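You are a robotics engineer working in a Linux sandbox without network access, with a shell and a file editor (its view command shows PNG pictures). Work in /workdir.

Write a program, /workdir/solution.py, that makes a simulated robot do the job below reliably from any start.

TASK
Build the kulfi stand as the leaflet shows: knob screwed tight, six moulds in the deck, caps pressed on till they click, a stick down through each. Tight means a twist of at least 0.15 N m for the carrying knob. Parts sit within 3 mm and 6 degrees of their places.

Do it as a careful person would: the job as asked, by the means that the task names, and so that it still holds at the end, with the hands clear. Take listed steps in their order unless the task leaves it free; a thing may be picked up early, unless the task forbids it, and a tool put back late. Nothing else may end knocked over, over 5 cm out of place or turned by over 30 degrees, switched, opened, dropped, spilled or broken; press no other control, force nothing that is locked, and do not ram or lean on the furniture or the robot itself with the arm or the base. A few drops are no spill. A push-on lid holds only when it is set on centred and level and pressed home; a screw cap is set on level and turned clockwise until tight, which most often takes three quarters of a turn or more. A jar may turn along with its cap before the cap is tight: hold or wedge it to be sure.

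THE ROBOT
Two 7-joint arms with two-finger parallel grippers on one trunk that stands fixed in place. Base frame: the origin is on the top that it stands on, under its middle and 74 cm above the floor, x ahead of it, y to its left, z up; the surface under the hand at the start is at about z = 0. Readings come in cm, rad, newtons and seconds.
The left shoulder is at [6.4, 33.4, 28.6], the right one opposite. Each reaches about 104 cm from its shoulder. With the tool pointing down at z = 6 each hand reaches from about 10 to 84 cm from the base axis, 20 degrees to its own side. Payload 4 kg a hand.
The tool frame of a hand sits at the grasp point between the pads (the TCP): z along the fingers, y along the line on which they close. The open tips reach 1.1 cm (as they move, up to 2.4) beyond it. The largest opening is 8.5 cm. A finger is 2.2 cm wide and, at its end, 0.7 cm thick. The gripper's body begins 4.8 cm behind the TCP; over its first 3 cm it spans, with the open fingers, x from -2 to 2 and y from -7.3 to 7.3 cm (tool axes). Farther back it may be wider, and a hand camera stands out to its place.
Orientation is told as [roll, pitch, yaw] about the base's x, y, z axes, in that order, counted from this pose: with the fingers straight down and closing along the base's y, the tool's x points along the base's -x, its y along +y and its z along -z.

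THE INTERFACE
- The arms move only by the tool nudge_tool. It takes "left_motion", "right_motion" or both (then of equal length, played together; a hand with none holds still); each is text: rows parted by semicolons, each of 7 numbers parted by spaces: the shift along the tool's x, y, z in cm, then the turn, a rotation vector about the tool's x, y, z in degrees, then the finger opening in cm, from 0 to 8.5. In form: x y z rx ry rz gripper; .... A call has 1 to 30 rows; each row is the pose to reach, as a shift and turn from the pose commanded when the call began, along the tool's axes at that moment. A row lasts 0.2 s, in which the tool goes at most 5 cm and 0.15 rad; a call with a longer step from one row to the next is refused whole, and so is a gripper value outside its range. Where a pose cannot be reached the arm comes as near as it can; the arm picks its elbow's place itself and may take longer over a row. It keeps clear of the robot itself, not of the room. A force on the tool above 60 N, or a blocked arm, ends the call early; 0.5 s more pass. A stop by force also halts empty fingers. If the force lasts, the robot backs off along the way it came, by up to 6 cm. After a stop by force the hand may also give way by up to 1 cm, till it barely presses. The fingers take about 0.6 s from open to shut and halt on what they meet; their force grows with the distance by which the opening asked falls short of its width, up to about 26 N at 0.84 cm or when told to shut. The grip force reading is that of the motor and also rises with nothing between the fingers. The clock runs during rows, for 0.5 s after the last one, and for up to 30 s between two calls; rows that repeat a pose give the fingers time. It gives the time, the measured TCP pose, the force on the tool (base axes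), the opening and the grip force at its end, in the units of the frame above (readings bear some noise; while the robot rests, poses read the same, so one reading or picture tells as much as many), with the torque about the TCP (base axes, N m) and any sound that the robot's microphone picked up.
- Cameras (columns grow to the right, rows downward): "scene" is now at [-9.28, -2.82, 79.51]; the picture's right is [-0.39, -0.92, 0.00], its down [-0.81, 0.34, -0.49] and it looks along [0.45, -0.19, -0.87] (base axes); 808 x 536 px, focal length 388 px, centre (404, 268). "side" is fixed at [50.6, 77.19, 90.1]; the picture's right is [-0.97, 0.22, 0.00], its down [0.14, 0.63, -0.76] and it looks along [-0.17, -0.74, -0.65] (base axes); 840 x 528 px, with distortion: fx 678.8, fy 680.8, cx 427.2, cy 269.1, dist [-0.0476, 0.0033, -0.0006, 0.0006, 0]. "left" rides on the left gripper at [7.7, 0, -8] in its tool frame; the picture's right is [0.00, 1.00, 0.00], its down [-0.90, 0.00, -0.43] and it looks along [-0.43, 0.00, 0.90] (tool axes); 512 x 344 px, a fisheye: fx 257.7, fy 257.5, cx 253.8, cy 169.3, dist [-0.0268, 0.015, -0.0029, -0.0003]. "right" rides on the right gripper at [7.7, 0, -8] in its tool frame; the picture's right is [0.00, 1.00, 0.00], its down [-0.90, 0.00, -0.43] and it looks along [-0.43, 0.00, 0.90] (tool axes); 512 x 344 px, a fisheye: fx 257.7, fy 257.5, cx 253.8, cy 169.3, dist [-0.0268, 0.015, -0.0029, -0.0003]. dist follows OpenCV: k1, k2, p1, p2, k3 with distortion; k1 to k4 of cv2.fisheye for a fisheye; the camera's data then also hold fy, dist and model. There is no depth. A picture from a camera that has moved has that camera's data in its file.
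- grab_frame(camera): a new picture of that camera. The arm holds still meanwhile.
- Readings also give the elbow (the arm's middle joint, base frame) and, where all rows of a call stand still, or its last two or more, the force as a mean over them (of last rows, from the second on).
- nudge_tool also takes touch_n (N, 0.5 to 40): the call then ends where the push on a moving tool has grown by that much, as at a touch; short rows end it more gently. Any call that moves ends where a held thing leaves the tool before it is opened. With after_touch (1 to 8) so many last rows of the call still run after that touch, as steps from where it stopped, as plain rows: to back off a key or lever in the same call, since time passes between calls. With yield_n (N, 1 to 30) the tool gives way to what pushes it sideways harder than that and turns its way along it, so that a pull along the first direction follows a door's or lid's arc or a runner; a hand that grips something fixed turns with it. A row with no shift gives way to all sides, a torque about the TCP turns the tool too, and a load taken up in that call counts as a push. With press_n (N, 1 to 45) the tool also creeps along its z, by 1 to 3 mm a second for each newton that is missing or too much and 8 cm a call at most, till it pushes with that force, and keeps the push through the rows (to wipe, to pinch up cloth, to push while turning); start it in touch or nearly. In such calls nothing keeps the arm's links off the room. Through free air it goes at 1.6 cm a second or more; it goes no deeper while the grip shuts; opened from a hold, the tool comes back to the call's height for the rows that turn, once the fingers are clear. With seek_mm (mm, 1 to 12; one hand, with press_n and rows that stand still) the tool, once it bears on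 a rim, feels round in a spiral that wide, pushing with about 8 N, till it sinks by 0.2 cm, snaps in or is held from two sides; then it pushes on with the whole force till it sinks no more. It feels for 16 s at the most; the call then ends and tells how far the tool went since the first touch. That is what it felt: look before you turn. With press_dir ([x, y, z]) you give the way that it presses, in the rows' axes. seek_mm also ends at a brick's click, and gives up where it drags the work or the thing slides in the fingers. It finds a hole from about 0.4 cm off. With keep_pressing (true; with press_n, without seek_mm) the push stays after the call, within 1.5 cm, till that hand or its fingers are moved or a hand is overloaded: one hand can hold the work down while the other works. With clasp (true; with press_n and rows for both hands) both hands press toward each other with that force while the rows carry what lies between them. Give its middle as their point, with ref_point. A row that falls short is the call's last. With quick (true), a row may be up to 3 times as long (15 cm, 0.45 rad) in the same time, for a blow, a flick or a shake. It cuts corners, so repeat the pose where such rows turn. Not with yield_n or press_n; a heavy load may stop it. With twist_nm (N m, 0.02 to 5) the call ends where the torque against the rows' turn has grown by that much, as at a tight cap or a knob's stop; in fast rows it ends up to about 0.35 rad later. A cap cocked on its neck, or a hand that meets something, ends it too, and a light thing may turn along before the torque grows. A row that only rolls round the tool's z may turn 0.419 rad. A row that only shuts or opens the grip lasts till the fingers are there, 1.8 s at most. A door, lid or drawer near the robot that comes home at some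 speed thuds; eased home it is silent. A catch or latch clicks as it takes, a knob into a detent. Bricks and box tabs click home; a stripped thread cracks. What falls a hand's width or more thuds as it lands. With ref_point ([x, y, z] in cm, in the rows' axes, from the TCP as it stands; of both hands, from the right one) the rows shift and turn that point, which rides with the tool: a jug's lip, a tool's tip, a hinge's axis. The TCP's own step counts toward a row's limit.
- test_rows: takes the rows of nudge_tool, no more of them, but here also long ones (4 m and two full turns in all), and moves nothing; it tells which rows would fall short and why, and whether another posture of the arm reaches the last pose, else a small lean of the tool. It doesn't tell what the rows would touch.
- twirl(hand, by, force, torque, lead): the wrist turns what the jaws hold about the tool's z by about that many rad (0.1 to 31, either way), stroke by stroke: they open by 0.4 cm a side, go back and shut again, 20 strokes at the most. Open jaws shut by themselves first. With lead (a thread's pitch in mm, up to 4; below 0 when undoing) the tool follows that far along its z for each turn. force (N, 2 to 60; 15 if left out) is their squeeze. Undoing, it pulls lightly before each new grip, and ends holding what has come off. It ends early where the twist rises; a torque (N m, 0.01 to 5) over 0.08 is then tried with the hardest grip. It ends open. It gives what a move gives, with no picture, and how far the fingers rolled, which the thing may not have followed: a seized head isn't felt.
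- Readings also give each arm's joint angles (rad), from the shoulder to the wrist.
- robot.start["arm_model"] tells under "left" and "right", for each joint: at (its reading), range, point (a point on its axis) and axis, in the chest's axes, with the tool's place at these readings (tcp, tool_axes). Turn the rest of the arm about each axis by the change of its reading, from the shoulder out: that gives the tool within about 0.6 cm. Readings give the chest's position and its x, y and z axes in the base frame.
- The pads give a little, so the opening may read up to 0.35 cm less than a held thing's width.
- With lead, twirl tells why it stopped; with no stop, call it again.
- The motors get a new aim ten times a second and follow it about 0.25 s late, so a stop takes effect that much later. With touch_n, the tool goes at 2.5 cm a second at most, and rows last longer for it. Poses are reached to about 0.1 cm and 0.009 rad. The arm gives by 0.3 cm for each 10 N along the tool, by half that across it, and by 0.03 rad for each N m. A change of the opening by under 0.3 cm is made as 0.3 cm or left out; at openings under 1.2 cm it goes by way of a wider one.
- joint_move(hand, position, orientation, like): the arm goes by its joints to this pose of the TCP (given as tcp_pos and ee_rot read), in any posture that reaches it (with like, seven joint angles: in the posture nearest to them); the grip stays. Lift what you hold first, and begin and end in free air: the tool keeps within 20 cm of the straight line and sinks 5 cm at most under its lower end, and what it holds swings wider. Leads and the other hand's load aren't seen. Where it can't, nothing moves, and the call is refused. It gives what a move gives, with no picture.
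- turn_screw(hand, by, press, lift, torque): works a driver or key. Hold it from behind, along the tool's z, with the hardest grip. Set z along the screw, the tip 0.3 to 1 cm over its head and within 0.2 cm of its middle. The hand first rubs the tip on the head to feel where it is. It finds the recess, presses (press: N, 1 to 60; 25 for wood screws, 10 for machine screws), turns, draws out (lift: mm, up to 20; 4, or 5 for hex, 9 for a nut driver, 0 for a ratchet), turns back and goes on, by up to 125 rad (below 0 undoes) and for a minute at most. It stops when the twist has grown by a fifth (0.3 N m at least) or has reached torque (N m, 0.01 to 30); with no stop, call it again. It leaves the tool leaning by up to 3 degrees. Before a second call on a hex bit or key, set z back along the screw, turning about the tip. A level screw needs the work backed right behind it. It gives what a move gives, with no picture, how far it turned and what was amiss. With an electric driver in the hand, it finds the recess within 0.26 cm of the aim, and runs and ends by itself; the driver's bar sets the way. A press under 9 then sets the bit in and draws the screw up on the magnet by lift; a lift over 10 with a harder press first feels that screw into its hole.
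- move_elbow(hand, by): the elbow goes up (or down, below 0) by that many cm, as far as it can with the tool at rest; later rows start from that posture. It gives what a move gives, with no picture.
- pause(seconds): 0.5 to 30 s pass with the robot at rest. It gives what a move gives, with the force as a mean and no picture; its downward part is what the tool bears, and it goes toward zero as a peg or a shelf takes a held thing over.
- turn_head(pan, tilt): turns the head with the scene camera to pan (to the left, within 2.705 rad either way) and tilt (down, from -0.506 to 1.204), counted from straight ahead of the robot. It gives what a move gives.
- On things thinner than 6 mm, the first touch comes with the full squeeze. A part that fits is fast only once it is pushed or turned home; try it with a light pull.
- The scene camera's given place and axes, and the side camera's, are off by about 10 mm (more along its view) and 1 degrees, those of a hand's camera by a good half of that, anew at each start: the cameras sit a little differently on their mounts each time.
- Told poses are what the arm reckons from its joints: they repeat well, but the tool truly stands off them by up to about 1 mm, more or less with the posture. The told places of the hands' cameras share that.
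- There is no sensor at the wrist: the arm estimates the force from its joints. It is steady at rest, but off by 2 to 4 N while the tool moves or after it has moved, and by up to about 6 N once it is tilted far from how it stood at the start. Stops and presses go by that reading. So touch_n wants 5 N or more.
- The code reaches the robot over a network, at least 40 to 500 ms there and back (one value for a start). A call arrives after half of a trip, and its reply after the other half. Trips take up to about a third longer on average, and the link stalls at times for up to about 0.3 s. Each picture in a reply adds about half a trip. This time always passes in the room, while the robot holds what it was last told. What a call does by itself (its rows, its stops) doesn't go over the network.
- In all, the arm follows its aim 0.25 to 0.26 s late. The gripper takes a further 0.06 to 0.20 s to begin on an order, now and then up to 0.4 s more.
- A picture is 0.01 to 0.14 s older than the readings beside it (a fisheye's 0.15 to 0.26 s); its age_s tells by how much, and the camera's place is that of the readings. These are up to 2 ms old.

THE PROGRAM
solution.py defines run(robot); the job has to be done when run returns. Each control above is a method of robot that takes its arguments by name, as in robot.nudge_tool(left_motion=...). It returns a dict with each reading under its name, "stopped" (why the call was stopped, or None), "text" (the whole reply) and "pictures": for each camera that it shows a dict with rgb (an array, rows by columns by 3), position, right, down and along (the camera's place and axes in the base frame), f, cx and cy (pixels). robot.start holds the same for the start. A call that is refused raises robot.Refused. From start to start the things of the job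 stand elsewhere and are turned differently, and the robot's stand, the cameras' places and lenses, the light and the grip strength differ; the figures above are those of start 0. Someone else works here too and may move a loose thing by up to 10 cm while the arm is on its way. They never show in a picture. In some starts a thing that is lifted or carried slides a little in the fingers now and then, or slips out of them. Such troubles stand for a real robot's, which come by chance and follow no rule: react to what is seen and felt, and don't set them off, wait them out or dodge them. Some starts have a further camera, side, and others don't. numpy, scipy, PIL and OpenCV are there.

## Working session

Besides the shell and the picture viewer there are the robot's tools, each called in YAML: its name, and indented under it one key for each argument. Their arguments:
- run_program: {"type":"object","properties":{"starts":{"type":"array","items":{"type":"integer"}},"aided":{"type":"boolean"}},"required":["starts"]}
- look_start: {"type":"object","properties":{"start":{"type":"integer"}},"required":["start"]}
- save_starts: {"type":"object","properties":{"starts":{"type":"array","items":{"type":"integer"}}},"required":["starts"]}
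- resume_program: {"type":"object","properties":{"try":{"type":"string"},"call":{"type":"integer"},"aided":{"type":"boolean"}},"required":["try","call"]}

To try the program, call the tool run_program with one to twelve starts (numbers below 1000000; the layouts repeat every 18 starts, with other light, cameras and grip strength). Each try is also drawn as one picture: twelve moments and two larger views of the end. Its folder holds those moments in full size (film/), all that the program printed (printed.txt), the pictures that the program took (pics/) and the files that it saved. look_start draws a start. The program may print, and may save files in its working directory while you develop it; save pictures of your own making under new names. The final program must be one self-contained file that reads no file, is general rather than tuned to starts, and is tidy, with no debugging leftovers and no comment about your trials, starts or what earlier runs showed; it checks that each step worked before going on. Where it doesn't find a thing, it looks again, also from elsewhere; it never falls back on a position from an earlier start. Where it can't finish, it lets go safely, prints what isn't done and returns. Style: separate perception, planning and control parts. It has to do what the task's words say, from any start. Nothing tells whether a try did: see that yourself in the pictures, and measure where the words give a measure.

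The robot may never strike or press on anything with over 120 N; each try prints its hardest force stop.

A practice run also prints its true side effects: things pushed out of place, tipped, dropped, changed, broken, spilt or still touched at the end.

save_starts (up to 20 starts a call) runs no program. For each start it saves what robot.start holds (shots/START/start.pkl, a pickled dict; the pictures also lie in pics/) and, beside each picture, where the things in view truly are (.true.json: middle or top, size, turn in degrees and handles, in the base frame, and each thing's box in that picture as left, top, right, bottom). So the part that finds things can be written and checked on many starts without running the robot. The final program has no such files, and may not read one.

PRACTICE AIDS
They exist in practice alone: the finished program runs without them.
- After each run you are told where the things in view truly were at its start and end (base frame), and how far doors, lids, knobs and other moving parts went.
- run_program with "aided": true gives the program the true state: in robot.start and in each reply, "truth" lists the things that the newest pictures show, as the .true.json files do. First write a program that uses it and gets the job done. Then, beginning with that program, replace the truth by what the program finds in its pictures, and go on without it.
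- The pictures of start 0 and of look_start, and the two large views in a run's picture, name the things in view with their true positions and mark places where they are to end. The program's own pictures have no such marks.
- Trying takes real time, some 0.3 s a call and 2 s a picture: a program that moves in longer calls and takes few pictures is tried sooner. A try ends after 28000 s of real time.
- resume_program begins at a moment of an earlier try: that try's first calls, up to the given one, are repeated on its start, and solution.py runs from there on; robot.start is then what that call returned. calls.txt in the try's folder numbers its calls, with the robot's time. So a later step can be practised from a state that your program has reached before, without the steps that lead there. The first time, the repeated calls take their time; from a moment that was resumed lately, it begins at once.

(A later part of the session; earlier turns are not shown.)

```bash
cd /workdir && wc -l src/*.py && cat mk.sh lg.sh && cat src/a_head.py src/b_see.py
```

```text
  165 src/a_head.py
  183 src/b_see.py
  170 src/c_find.py
  207 src/d_scene.py
  229 src/e_plan.py
  151 src/f_control.py
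  313 src/g_job.py
   74 src/z_dev.py
 1492 total
#!/bin/bash
cd /workdir
if [ "$1" = final ]; then cat src/[a-y]_*.py > solution.py; else cat src/[a-z]_*.py > solution.py; fi
python -c "import ast;ast.parse(open('solution.py').read())" && python -m pyflakes solution.py 2>/dev/null; wc -l solution.py
#!/bin/bash
# lg.sh dir from to [width]
awk -v a=$2 -v b=$3 '/^[0-9]+ /{n=$1} n>=a && n<=b' runs/$1/log.txt | sed 's/stopped in row \([0-9]*\) ([a-z]* hand): the force on the tool changed by as much as was asked; the commanded/touch r\1/; s/>travel>follow//; s/fit_//; s/\.0,/,/g; s/\.0\]/]/g; s/, /,/g; s/seen_in //; s/{.touch_n.: /{t/' | grep -v "PIC\|every row" | uniq | cut -c1-${4:-200}
"""Builds the kulfi stand: deck, knob, six moulds, six caps, six sticks.

Lengths are in cm, angles in rad, forces in N; places are in the base frame.
The file has four parts: perception, planning, control, and the job that joins them.
"""
from dataclasses import dataclass, field
from functools import cache
from itertools import product

import cv2
import numpy as np
from scipy.ndimage import distance_transform_edt, map_coordinates, maximum_filter
from scipy.optimize import least_squares
from scipy.spatial.transform import Rotation

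UP = np.array([0.0, 0.0, 1.0])
HANDS = ("right", "left")


# ======================================================================================
# The parts and the hand
# ======================================================================================

@dataclass(frozen=True)
class Kind:
    """A kind of part. Heights count from its foot."""
    name: str
    count: int
    radius: float          # its outline is a drum of this radius ...
    low: float             # ... from this height ...
    high: float            # ... to this one
    tiers: tuple           # (radius, top) of the drums that it fills
    width: float = 0.0     # across the place where it is gripped
    grip: float = 0.0      # height of the TCP when it is gripped
    opening: float = 0.0   # of the fingers round it

    @property
    def height(self):
        return max(top for _, top in self.tiers)


BASE = Kind("base", 1, 9.2, 0.0, 0.6, ((9.2, 0.6), (1.1, 8.8)))
DECK = Kind("deck", 1, 9.2, 0.0, 0.3, ((9.2, 0.3), (1.15, 2.2)), 2.27, 2.9, 4.5)
KNOB = Kind("knob", 1, 1.45, 0.0, 2.8, ((1.5, 2.8),), 3.0, 3.1, 4.8)
MOULD = Kind("mould", 6, 2.15, 8.5, 8.5, ((2.2, 8.5),), 4.3, 8.7, 6.0)
CAP = Kind("cap", 6, 2.47, 0.0, 1.0, ((2.5, 1.0), (0.8, 2.0)), 1.57, 3.55, 3.6)
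BLOCK = Kind("block", 1, 8.1, 0.0, 4.0, ((1.9, 4.0),))
STICK = Kind("stick", 6, 0.3, 0.0, 13.5, ((0.3, 13.5),), 0.58, 13.2, 2.4)

HOLE_RADIUS, HOLE_RING = 1.925, 6.58
BLOCK_HALF = np.array([4.0, 7.0])
BLOCK_HOLES, STICK_FOOT = np.array(list(product((-2.0, 2.0), (-4.5, 0.0, 4.5)))), 0.6

# Height of a part's foot where it first meets the stand, and where it is home.
ENTRY = {DECK: 8.8, KNOB: 8.8, MOULD: 5.7, CAP: 9.0, STICK: 10.3}
HOME = {DECK: 5.4, KNOB: 7.6, MOULD: 0.6, CAP: 8.3, STICK: 1.0}
TIGHT = 0.15


class Trouble(Exception):
    """A step has not worked and may be tried again."""


class Hopeless(Exception):
    """The job can't go on."""


def wrap(angle, period=2 * np.pi):
    return (angle + period / 2) % period - period / 2


def unit(angle):
    return np.stack([np.cos(angle), np.sin(angle)], axis=-1)


def turned(points, angle):
    """Points of the plane, turned about the origin."""
    c, s = np.cos(angle), np.sin(angle)
    return np.asarray(points, float) @ np.array([[c, s], [-s, c]])


def at_height(xy, z):
    xy = np.asarray(xy, float)
    return np.concatenate([xy, np.broadcast_to(z, xy.shape[:-1])[..., None]], axis=-1)


def distance(a, b):
    return float(np.linalg.norm(np.asarray(a)[:2] - np.asarray(b)[:2]))


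def hole_offsets(yaw):
    return HOLE_RING * unit(yaw + np.arange(6) * np.pi / 3)


def tip_reach(opening):
    """How far the fingertips stand beyond the TCP."""
    return 2.4 - 5.7 * (1 - np.cos(np.arcsin((opening / 2 - 0.62) / 5.7)))


def finger_boxes(opening):
    """Boxes (low corner, high corner, tool frame) round the pads and links of both fingers."""
    inner, tip = opening / 2, tip_reach(opening)
    one = [((-1.1, inner, tip - 2.0), (1.1, inner + 0.8, tip)),
           ((-1.1, inner, tip - 3.8), (1.1, inner + 1.5, tip - 2.0)),
           ((-2.0, inner, tip - 6.0), (2.0, inner + 3.1, tip - 3.8)),
           ((-2.0, 0.0, -9.0), (2.0, 6.2 + opening / 7.7, tip - 6.0))]
    other = [((a[0], -b[1], a[2]), (b[0], -a[1], b[2])) for a, b in one]
    return one + other


def box_points(box, spacing):
    axes = [np.linspace(a, b, int(np.ceil((b - a) / spacing)) + 1) for a, b in zip(*box)]
    return np.array(list(product(*axes)))


@dataclass
class Pose:
    """Place of the TCP and the tool's axes as columns."""
    pos: np.ndarray
    axes: np.ndarray

    @staticmethod
    def pointing(pos, heading, lean=0.0):
        """Fingers down with the camera's side toward heading, then leant toward that side."""
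        turn = Rotation.from_euler("ZXY", [heading, np.pi, lean])
        return Pose(np.array(pos, float), turn.as_matrix())

    @property
    def heading(self):
        return float(np.arctan2(self.axes[0, 1], -self.axes[1, 1]))

    @property
    def lean(self):
        return float(np.arctan2(self.axes[2, 0], -self.axes[2, 2]))

    def shifted(self, by):
        return Pose(self.pos + by, self.axes)

    def raised(self, by):
        return self.shifted(by * UP)

    def turn_to(self, other):
        """The rotation vector, about the own axes, that leads to another pose."""
        return Rotation.from_matrix(self.axes.T @ other.axes).as_rotvec()

    def toward(self, other, share):
        turn = Rotation.from_rotvec(share * self.turn_to(other)).as_matrix()
        return Pose(self.pos + share * (other.pos - self.pos), self.axes @ turn)

    def line_to(self, other, step=4.0):
        """Evenly spaced poses up to another one, each within a row's reach of the last."""
        steps = max(np.linalg.norm(other.pos - self.pos) / step, np.linalg.norm(self.turn_to(other)) / 0.13)
        count = max(int(np.ceil(steps)), 1)
        return [self.toward(other, k / count) for k in range(1, count + 1)]

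    def at(self, xy=None, z=None):
        xy = self.pos[:2] if xy is None else xy
        return Pose(at_height(xy, self.pos[2] if z is None else z), self.axes)

    def place(self, points):
        return self.pos + np.asarray(points) @ self.axes.T

    def local(self, points):
        return (np.asarray(points) - self.pos) @ self.axes


# ======================================================================================
# Perception
# ======================================================================================

class Eye:
    """What is learnt about one hand camera: how it sits on its mount and how it shows the table."""

    def __init__(self):
        self.mount = np.zeros(6)
        self.table_colours = []

    def table_colour(self, rgb):
        """The table is the bluest thing in view; its colour is the reference for all others."""
        pixels = cv2.blur(rgb, (5, 5))[::4, ::4].reshape(-1, 3)
        pixels = pixels[pixels.mean(axis=1) > 0.6 * np.median(pixels)]
        redness = pixels[:, 0] / (pixels[:, 2] + 1)
        if len(self.table_colours) < 9:
            self.table_colours.append(np.median(pixels[redness < np.percentile(redness, 25)], axis=0))
        return np.median(self.table_colours, axis=0)

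    def calibrate(self, groups):
        """Finds the mount's error that makes the rays of each group of sightings meet."""
        groups = [g for g in groups if len(g) > 1 and any(s.lens.eye is self for s in g)]
        if not groups:
            return
        used = [s for group in groups for s in group]
        index = np.repeat(np.arange(len(groups)), [len(group) for group in groups])
        own = np.array([s.lens.eye is self for s in used])
        origins = np.array([s.lens.told.pos for s in used])
        axes = np.array([s.lens.told.axes for s in used])
        rays = np.array([s.ray for s in used])
        heights = np.array([s.z for s in used])
        places = np.array([s.xy for s in used])
        weight = 1 / (np.array([s.error for s in used]) + np.where(own, 0.0, 0.4))

        def residuals(mount):
            origin = origins + axes @ mount[:3]
            ray = np.einsum("nij,nj->ni", axes, Rotation.from_rotvec(mount[3:]).apply(rays))
            hits = origin[:, :2] + ray[:, :2] * ((heights - origin[:, 2]) / ray[:, 2])[:, None]
            hits = np.where(own[:, None], hits, places)
            mean = np.stack([np.bincount(index, weight ** 2 * h) for h in hits.T], axis=1)
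            mean /= np.bincount(index, weight ** 2)[:, None]
            misses = (hits - mean[index]) * weight[:, None]
            return np.concatenate([misses.ravel(), mount[:3] / 0.8, mount[3:] / 0.015])

        for loss, scale in (("soft_l1", 2.0), ("cauchy", 1.5)):
            self.mount = least_squares(residuals, self.mount, loss=loss, f_scale=scale,
                                       x_scale=[1, 1, 1, 0.02, 0.02, 0.02]).x


class Lens:
    """The geometry of one fisheye picture."""

    def __init__(self, picture, eye):
        u, _, vt = np.linalg.svd(np.array([picture["right"], picture["down"], picture["along"]]).T)
        self.told = Pose(np.array(picture["position"], float), u @ vt)
        self.focal = np.array([picture["f"], picture["fy"]])
        self.centre = np.array([picture["cx"], picture["cy"]])
        self.bend = [*np.asarray(picture["dist"])[3::-1], 1.0]
        self.eye = eye

    @property
    def pose(self):
        turn = Rotation.from_rotvec(self.eye.mount[3:]).as_matrix()
        return Pose(self.told.place(self.eye.mount[:3]), self.told.axes @ turn)

    def project(self, points):
        local = self.pose.local(points)
        off_axis = np.maximum(np.hypot(local[..., 0], local[..., 1]), 1e-9)
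        angle = np.minimum(np.arctan2(off_axis, local[..., 2]), 1.6)
        bent = angle * np.polyval(self.bend, angle ** 2)
        return self.centre + self.focal * local[..., :2] * (bent / off_axis)[..., None]


class View:
    """A hand camera's picture in colours relative to the table, without the fingers."""

    RIM = 1.07

    def __init__(self, picture, eye, tool, opening):
        self.lens = Lens(picture, eye)
        self.tool = tool
        rgb = np.asarray(picture["rgb"], np.float32)
        self.image = cv2.GaussianBlur(rgb / eye.table_colour(rgb).astype(np.float32), (0, 0), 0.8)
        rows, columns = np.indices(rgb.shape[:2])
        off_centre = np.linalg.norm((np.dstack([columns, rows]) - self.lens.centre) / self.lens.focal, axis=2)
        self.valid = (off_centre < self.RIM).astype(np.uint8)
        self.valid = cv2.erode(self.valid, np.ones((7, 7), np.uint8), borderValue=0)
        for box in finger_boxes(opening):
            self.hide(tool.place(box_points(box, 2.0)))

    def hide(self, points):
        """Leaves out the part of the picture that a convex body covers."""
        hull = cv2.convexHull(self.lens.project(points).astype(np.int32))
        cv2.fillConvexPoly(self.valid, hull, 0)
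        cv2.polylines(self.valid, [hull], True, 0, 6)

    def covers(self, point):
        """Whether a point is in the picture and is seen steeply enough."""
        eye = self.lens.pose.pos
        return distance(eye, point) < 1.3 * (eye[2] - point[2]) and self.sample(point[None, None])[1].item()

    @property
    def middle(self):
        """The middle of what the picture shows of the table."""
        eye = self.lens.pose.pos
        return eye[:2] - 0.3 * eye[2] * unit(self.tool.heading)

    def sample(self, points):
        """Colours at a two-dimensional array of points, and whether each is in view."""
        pixels = self.lens.project(points).astype(np.float32)
        colours = cv2.remap(self.image, pixels, None, cv2.INTER_CUBIC, borderMode=cv2.BORDER_REPLICATE)
        return np.maximum(colours, 0), cv2.remap(self.valid, pixels, None, cv2.INTER_NEAREST) > 0


def warmth(colours):
    """0 for the table, about 0.4 for grey and black, 1 for wood and 1.6 for the caps."""
    return np.log((colours[..., 0] + 0.05) / (colours[..., 2] + 0.04))


def is_table(colours):
    green = np.log((colours[..., 1] + 0.05) / (colours[..., 2] + 0.05))
    return (warmth(colours) < 0.16) & (green < 0.1) & (colours.mean(axis=-1) > 0.3)


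class Plan:
    """A view redrawn from straight above, true to scale at one height."""

    def __init__(self, view, z, centre, half, coarse=False):
        eye = view.lens.pose.pos
        drop = eye[2] - z
        self.step = 0.5 if coarse else float(np.clip(np.hypot(drop, distance(eye, centre)) / 200, 0.1, 0.22))
        self.ticks = np.arange(-half, half, self.step)
        self.xy = np.asarray(centre) + np.dstack(np.meshgrid(self.ticks, self.ticks, indexing="ij"))
        self.colours, self.valid = view.sample(at_height(self.xy, z))
        self.valid &= np.linalg.norm(self.xy - eye[:2], axis=2) < 1.35 * drop
        self.warmth = warmth(self.colours)
        self.light = self.colours.mean(axis=2)

    def kernel(self, radius):
        ticks = np.arange(-int(radius / self.step) - 1, int(radius / self.step) + 2) * self.step
        x, y = np.meshgrid(ticks, ticks, indexing="ij")
        return np.hypot(x, y), np.arctan2(y, x)

    @staticmethod
    def spread(values, kernel):
        return cv2.filter2D(values.astype(np.float32), -1, kernel.astype(np.float32),
                            borderType=cv2.BORDER_CONSTANT)

    def average(self, values, kernel):
        """The mean of what is seen under a kernel; what isn't seen counts as table."""
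        return self.spread(values * self.valid, kernel / kernel.sum())

    def edge_field(self):
        """Doubled direction of the edges, of length near 1 wherever there is an edge at all."""
        logs = cv2.GaussianBlur(np.log(self.colours + 0.1), (0, 0), 0.8)
        gx, gy = np.gradient(logs, axis=(0, 1))
        power = (gx ** 2 + gy ** 2).sum(axis=2)
        floor = 5 * np.median(power[self.valid]) if self.valid.any() else 1.0
        scale = self.valid / (power + floor + 1e-9)
        return (gx ** 2 - gy ** 2).sum(axis=2) * scale, 2 * (gx * gy).sum(axis=2) * scale

    def rings(self, radius):
        """For each cell, the share of a circle round it that runs along edges."""
        across, along = self.edge_field()
        span, angle = self.kernel(radius + 3 * self.step)
        ring = np.exp(-0.5 * ((span - radius) / (0.8 * self.step)) ** 2)
        ring /= ring.sum()
        return self.spread(across, ring * np.cos(2 * angle)) + self.spread(along, ring * np.sin(2 * angle))

    def band(self, cell, inner, outer, values):
        """The values seen between two radii round a cell."""
        reach = int(outer / self.step) + 1
        near = tuple(slice(max(c - reach, 0), c + reach + 1) for c in cell)
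        span = np.linalg.norm(self.xy[near] - self.xy[cell], axis=2)
        return values[near][self.valid[near] & (span >= inner) & (span <= outer)]

    def peaks(self, score, least, apart):
        top = maximum_filter(score, int(2 * apart / self.step) | 1)
        cells = [tuple(c) for c in np.argwhere((score == top) & (score > least))]
        return sorted(cells, key=lambda c: -score[c])
```

```bash
cd /workdir && cat src/c_find.py src/d_scene.py
```

```text
@dataclass
class Sighting:
    """One fit of a thing's outline. It is kept as a ray, so it profits from later calibration."""
    kind: Kind
    lens: Lens
    ray: np.ndarray
    z: float
    yaw: float
    growth: float
    support: float
    seen: float
    pixel: float

    @property
    def xy(self):
        pose = self.lens.pose
        way = pose.axes @ self.ray
        return (pose.pos + way * (self.z - pose.pos[2]) / way[2])[:2]

    @property
    def error(self):
        stretch = self.ray @ self.ray / (self.lens.told.pos[2] - self.z)
        return (0.03 + 0.0015 * stretch) / self.seen

    @property
    def good(self):
        """The outline has the right size, give or take the blur, and lies on edges nearly all round."""
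        least = 0.55 if self.kind is DECK else 0.72
        slack = 0.08 + 0.02 * self.kind.radius
        return self.support > least and -2.2 * self.pixel - slack < self.growth < self.pixel + slack


def drum_outline(radius, count, centre=(0.0, 0.0), hollow=False):
    """Points, outward normals and the side on which the material lies."""
    normals = unit(np.arange(count) * 2 * np.pi / count)
    return centre + radius * normals, -normals if hollow else normals


def outline_of(kind):
    """Points of a kind's outline about its middle, and their normals away from the material."""
    if kind is BLOCK:
        points, normals = [], []
        for axis, side in product((0, 1), (-1, 1)):
            edge = np.zeros((int(5 * BLOCK_HALF[1 - axis]), 2))
            edge[:, 1 - axis] = np.linspace(-0.9, 0.9, len(edge)) * BLOCK_HALF[1 - axis]
            edge[:, axis] = side * BLOCK_HALF[axis]
            points.append(edge)
            normals.append(np.tile(side * np.eye(2)[axis], (len(edge), 1)))
        return np.vstack(points), np.vstack(normals)
    drums = [drum_outline(kind.radius, 160 if kind.radius > 5 else 72)]
    if kind is DECK:
        drums += [drum_outline(HOLE_RADIUS, 40, centre, hollow=True) for centre in hole_offsets(0.0)]
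    return np.vstack([d[0] for d in drums]), np.vstack([d[1] for d in drums])


def edge_strength(kind, slope):
    """How well a change of colour, going outward, suits the outline of a kind."""
    if kind in (CAP, BLOCK):
        return slope @ [-0.6, 0.0, 1.0]
    if kind in (MOULD, KNOB):
        return slope.mean(axis=-1)
    return np.linalg.norm(slope, axis=-1)


def fit_outline(view, kind, xy, foot=0.0, yaw=0.0, slack=0.5):
    """Lays the outline of a kind onto the edges near a guess. None if too little of it is in view."""
    points, normals = outline_of(kind)
    eye = view.lens.pose.pos
    middle = foot + (kind.low + kind.high) / 2
    pixel = np.linalg.norm(at_height(xy, middle) - eye) / view.lens.focal[0]
    state = np.array([*xy, yaw, 0.0])
    for reach in (max(slack, 3 * pixel), max(slack / 2, 2.5 * pixel), 2.2 * pixel, 2.2 * pixel):
        arms, outward = turned(points, state[2]), turned(normals, state[2])
        rim = state[:2] + arms + state[3] * outward
        far_side = ((rim - eye[:2]) * outward).sum(axis=1) > 0
        steps = np.linspace(-reach, reach, int(6 * reach / pixel) | 1)
        probes = at_height(rim[:, None] + steps[:, None] * outward[:, None],
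                           foot + np.where(far_side, kind.high, kind.low)[:, None])
        colours, valid = view.sample(probes)
        valid = valid.all(axis=1)
        if valid.mean() < 0.3:
            return None
        strength = edge_strength(kind, np.gradient(colours, steps, axis=1)) * pixel
        best = strength.argmax(axis=1)
        peak = strength.max(axis=1)
        ridge = np.maximum(strength - 0.7 * peak[:, None], 0) * (abs(steps - steps[best, None]) < 1.5 * pixel)
        shift = (ridge * steps).sum(axis=1) / (ridge.sum(axis=1) + 1e-9)
        usable = valid & (peak > 0.02) & (best > 0) & (best < len(steps) - 1)
        turning = arms[:, 0] * outward[:, 1] - arms[:, 1] * outward[:, 0]
        design = np.column_stack([outward, turning, np.ones(len(rim))])
        weight = usable.astype(float)
        for scale in np.geomspace(reach, 0.4 * pixel, 6):
            change = np.linalg.solve((design.T * weight) @ design + np.diag([0.01, 0.01, 0.01, 0.3]),
                                     (design.T * weight) @ shift)
            miss = shift - design @ change
            weight = usable / (1 + (miss / scale) ** 2)
        state += change
    support = (usable & (abs(miss) < 0.8 * pixel + 0.02)).sum() / valid.sum()
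    ray = view.lens.pose.local(at_height(state[:2], middle))
    return Sighting(kind, view.lens, ray, middle, state[2], state[3], support, valid.mean(), pixel)


def middle_of(values):
    return np.median(values) if len(values) else np.nan


def guess_caps(plan):
    for cell in plan.peaks(plan.rings(CAP.radius), 0.35, 2.0):
        if middle_of(plan.band(cell, 0.9, 2.1, plan.warmth)) > 1.15 and \
                middle_of(plan.band(cell, 2.9, 3.6, plan.warmth)) < 0.7:
            yield plan.xy[cell], 0.0


def guess_moulds(plan):
    for cell in plan.peaks(plan.rings(MOULD.radius), 0.35, 2.0):
        if middle_of(plan.band(cell, 0.0, 1.8, plan.light)) < 0.6 and \
                0.1 < middle_of(plan.band(cell, 0.0, 1.8, plan.warmth)) < 0.75:
            yield plan.xy[cell], 0.0


def guess_knobs(plan):
    span, _ = plan.kernel(3.2)
    inside, outside = span < 1.4, (span > 2.2) & (span < 3.2)
    shade = np.log(plan.light + 0.1) - 1.5 * np.clip(plan.warmth, 0, 0.35)
    score = plan.average(shade, outside) - plan.average(shade, inside)
    for cell in plan.peaks(score * plan.valid, 0.45, 2.0):
        if 0.15 < middle_of(plan.band(cell, 0.0, 1.2, plan.warmth)) < 0.6:
            yield plan.xy[cell], 0.0


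def guess_discs(plan, holed):
    """The base and the deck are equally large; the deck has six holes."""
    rim, holes = plan.rings(BASE.radius), plan.rings(HOLE_RADIUS)
    yaws = np.radians(np.arange(0, 60, 2))
    for cell in plan.peaks(rim, 0.25, 3.0)[:6]:
        cells = np.array(cell) + np.array([hole_offsets(yaw) for yaw in yaws]) / plan.step
        score = map_coordinates(holes, np.moveaxis(cells, -1, 0), order=1).mean(axis=1)
        if holed == (score.max() > 0.2) and 0.15 < middle_of(plan.band(cell, 2.0, 8.5, plan.warmth)) < 0.6:
            yield plan.xy[cell], yaws[score.argmax()] * holed


def guess_blocks(plan):
    wood = (plan.warmth > 0.7) & (plan.warmth < 1.35)
    span, angle = plan.kernel(11.0)
    yaws = np.radians(np.arange(-90, 90, 6))
    scores = []
    for yaw in yaws:
        beyond = (abs(span[..., None] * unit(angle - yaw)) - BLOCK_HALF).max(axis=2)
        scores.append(plan.average(wood, beyond < 0) - plan.average(wood, (beyond > 0.5) & (beyond < 2.5)))
    scores = np.array(scores)
    for cell in plan.peaks(scores.max(axis=0) * plan.valid, 0.5, 6.0):
        yield plan.xy[cell], yaws[scores[:, cell[0], cell[1]].argmax()]


GUESSES = {CAP: guess_caps, MOULD: guess_moulds, KNOB: guess_knobs, BLOCK: guess_blocks,
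           BASE: lambda plan: guess_discs(plan, False), DECK: lambda plan: guess_discs(plan, True)}


def find(view, kind, centre, half, foot=0.0):
    """All upright things of a kind whose middle lies within half of centre."""
    coarse = kind is BLOCK
    plan = Plan(view, foot + (kind.low + kind.high) / 2, centre, half + kind.radius + 1.5, coarse)
    found = []
    for xy, yaw in GUESSES[kind](plan):
        fit = fit_outline(view, kind, xy, foot, yaw, slack=1.2 if coarse else 0.5)
        if fit and fit.good and fit.seen > 0.5 and all(distance(fit.xy, other.xy) > 1.0 for other in found):
            found.append(fit)
    return found



@dataclass(eq=False)
class Thing:
    """A part where it is thought to be. Its riders go along when it moves."""
    kind: Kind
    xy: np.ndarray
    yaw: float = 0.0
    foot: float = 0.0
    built: bool = False
    merit: float = 0.0
    riders: list = field(default_factory=list)

    @property
    def top(self):
        """The middle of the outline's upper edge."""
        return at_height(self.xy, self.foot + self.kind.high)

    def move(self, xy, turn=0.0):
        for rider in self.riders:
            rider.move(xy + turned(rider.xy - self.xy, turn))
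        self.xy, self.yaw = xy, self.yaw + turn

    def take(self, sightings):
        """Moves to where some sightings agree that it is."""
        weight = np.array([s.error for s in sightings]) ** -2
        period = np.pi if self.kind is BLOCK else np.pi / 3
        turn = np.average([wrap(s.yaw - self.yaw, period) for s in sightings], weights=weight)
        self.move(np.average([s.xy for s in sightings], axis=0, weights=weight),
                  turn if self.kind in (BLOCK, DECK) else 0.0)

    def seen_in(self, view, slack=0.4):
        """The sighting of this thing about where it is thought to be, or None."""
        fit = fit_outline(view, self.kind, self.xy, self.foot, self.yaw, slack)
        return fit if fit and fit.good and distance(fit.xy, self.xy) < 1.5 * slack else None

    def gone_from(self, view):
        """Whether the view shows bare table where this thing should be."""
        spots = self.xy + 0.6 * self.kind.radius * unit(np.arange(12) * np.pi / 6)
        colours, valid = view.sample(at_height(spots, self.top[2])[None])
        return (is_table(colours) & valid).mean() > 0.4

    def drums(self):
        """Rows of x, y, radius and top that together fill the thing."""
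        middles = [self.xy]
        if self.kind is BLOCK:
            middles = self.xy + turned(list(product((-2.7, 0, 2.7), np.linspace(-5.7, 5.7, 5))), self.yaw)
        return np.array([(*xy, radius, self.foot + top) for xy in middles for radius, top in self.kind.tiers])

    def gap_to(self, xy):
        drums = self.drums()
        return (np.linalg.norm(np.asarray(xy)[..., None, :] - drums[:, :2], axis=-1) - drums[:, 2]).min(axis=-1)

    def hull(self):
        """Points round the thing."""
        ring = unit(np.arange(16) * np.pi / 8)
        return np.vstack([at_height(self.xy + radius * ring, self.foot + z)
                          for radius, top in self.kind.tiers for z in (0.0, top)])


def grouped(sightings):
    groups = []
    for sighting in sorted(sightings, key=lambda s: s.error):
        near = [g for g in groups if g[0].kind is sighting.kind and distance(g[0].xy, sighting.xy) < 2.0]
        if near:
            near[0].append(sighting)
        else:
            groups.append([sighting])
    return groups


def agreeing(thing, views):
    """The sightings of a thing, if most of the views that should show it do. Sets its merit."""
    fits = [fit_outline(view, thing.kind, thing.xy, thing.foot, thing.yaw, 0.4)
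            for view in views if view.covers(thing.top)]
    fits = [fit for fit in fits if fit and fit.seen > 0.6]
    good = [fit for fit in fits if fit.good and distance(fit.xy, thing.xy) < 3 * fit.error + 0.2]
    thing.merit = sum(fit.support for fit in good) / (len(fits) + 1)
    return good if len(good) >= max(2, 0.4 * len(fits)) else []


class Ground:
    """Where bare table has been seen, on a grid of 1 cm."""

    CORNER, SHAPE = np.array([-15.0, -115.0]), (105, 200)

    def __init__(self):
        self.xy = self.CORNER + np.moveaxis(np.indices(self.SHAPE), 0, -1)
        self.votes, self.looks = np.zeros(self.SHAPE), np.zeros(self.SHAPE)
        self.under_parts = np.zeros(self.SHAPE, bool)
        self.room = np.full(self.SHAPE, -20.0)

    def add(self, views, things):
        for view in views:
            eye = view.lens.pose.pos
            colours, valid = view.sample(at_height(self.xy, 0.0))
            valid &= np.linalg.norm(self.xy - eye[:2], axis=2) < 1.3 * eye[2]
            self.votes += valid & is_table(colours)
            self.looks += valid
        for thing in things:
            self.under_parts |= thing.gap_to(self.xy) < 1.5
        bare = (self.votes > 0.2 * self.looks) | self.under_parts
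        bare = cv2.medianBlur(bare.astype(np.uint8), 3) > 0
        self.room = np.where(bare, distance_transform_edt(bare) - 0.5, 0.5 - distance_transform_edt(~bare))

    def room_at(self, xy):
        """The distance to the edge of the bare table; below 0 beyond it."""
        return map_coordinates(self.room, (xy - self.CORNER).T, order=1, mode="nearest")


class Scene:
    """What is known of the table: the parts on it and the bare places."""

    SOUGHT = (DECK, BASE, BLOCK, MOULD, CAP, KNOB)

    def __init__(self):
        self.things = []
        self.ground = Ground()
        self.groups = []

    def loose(self, kind):
        return [t for t in self.things if t.kind is kind and not t.built]

    def built(self, kind):
        return [t for t in self.things if t.kind is kind and t.built]

    def missing(self):
        return [kind for kind in self.SOUGHT if len(self.loose(kind) + self.built(kind)) < kind.count]

    def has_room_for(self, kind, xy, instead_of=None):
        """Whether a thing of this kind could stand at xy without being inside another."""
        core = 0.7 * min(kind.radius, 4.0)
        return all(t.gap_to(xy) > core for t in self.things if t is not instead_of and t.kind is not STICK)

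    def calibrate(self, views, groups):
        for eye in dict.fromkeys(view.lens.eye for view in views):
            eye.calibrate(self.groups + groups)

    def chart(self, views):
        """Finds all loose parts anew in the views of a survey."""
        rough = grouped(s for view in views for kind in (MOULD, CAP) for s in find(view, kind, view.middle, 32))
        self.calibrate(views, rough)
        old_block = self.loose(BLOCK)
        self.things = [t for t in self.things if t.built or t.kind is STICK]
        kept = []
        for kind in self.SOUGHT:
            candidates = []
            for group in grouped(s for view in views for s in find(view, kind, view.middle, 32)):
                thing = Thing(kind, group[0].xy, group[0].yaw)
                thing.take(group)
                candidates.append((thing, agreeing(thing, views)))
            for thing, sightings in sorted(candidates, key=lambda pair: -pair[0].merit):
                if sightings and kind in self.missing() and self.has_room_for(kind, thing.xy):
                    self.things.append(thing)
                    kept.append((thing, sightings))
        self.calibrate(views, [sightings for _, sightings in kept])
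        for thing, sightings in kept:
            if thing.kind is BLOCK and old_block:
                self.things[self.things.index(thing)] = thing = old_block[0]
            thing.take(sightings)
        self.stock_block()
        self.ground.add(views, self.things)
        return [sightings for _, sightings in kept]

    def stock_block(self):
        """A block that is found for the first time has a stick in each hole."""
        if not self.loose(STICK) and not self.built(STICK):
            for block in self.loose(BLOCK):
                block.riders = [Thing(STICK, xy, foot=STICK_FOOT) for xy in block.xy + turned(BLOCK_HOLES, block.yaw)]
                self.things += block.riders

    def refine(self, views):
        """Learns a camera's mount, and the places of the parts, from several close views."""
        found = [(t, agreeing(t, views)) for t in self.things if t.kind is not STICK]
        found = [(thing, sightings) for thing, sightings in found if sightings]
        self.groups += [sightings for _, sightings in found]
        self.calibrate(views, [])
        for thing, sightings in found:
            thing.take(sightings)

    def find_again(self, thing, view):
        """Looks round a thing's place for one like it that isn't known yet, and takes that for it."""
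        found = [s for s in find(view, thing.kind, thing.xy, 13.0, thing.foot)
                 if thing.built or self.has_room_for(thing.kind, s.xy, instead_of=thing)]
        if found:
            thing.take([min(found, key=lambda s: distance(s.xy, thing.xy))])
        return bool(found)

    def refresh(self, view):
        """Follows loose parts that have been moved since they were last seen."""
        for thing in self.things:
            if thing.kind is not STICK and not thing.built and view.covers(thing.top) \
                    and thing.gone_from(view) and not thing.seen_in(view):
                self.find_again(thing, view)

    def remove(self, thing):
        self.things.remove(thing)
        for other in self.things:
            if thing in other.riders:
                other.riders.remove(thing)

    def build(self, thing, xy, onto):
        """Notes that a part is home on another."""
        thing.xy, thing.foot, thing.built = np.array(xy), HOME[thing.kind], True
        self.things.append(thing)
        if onto:
            onto.riders.append(thing)
```

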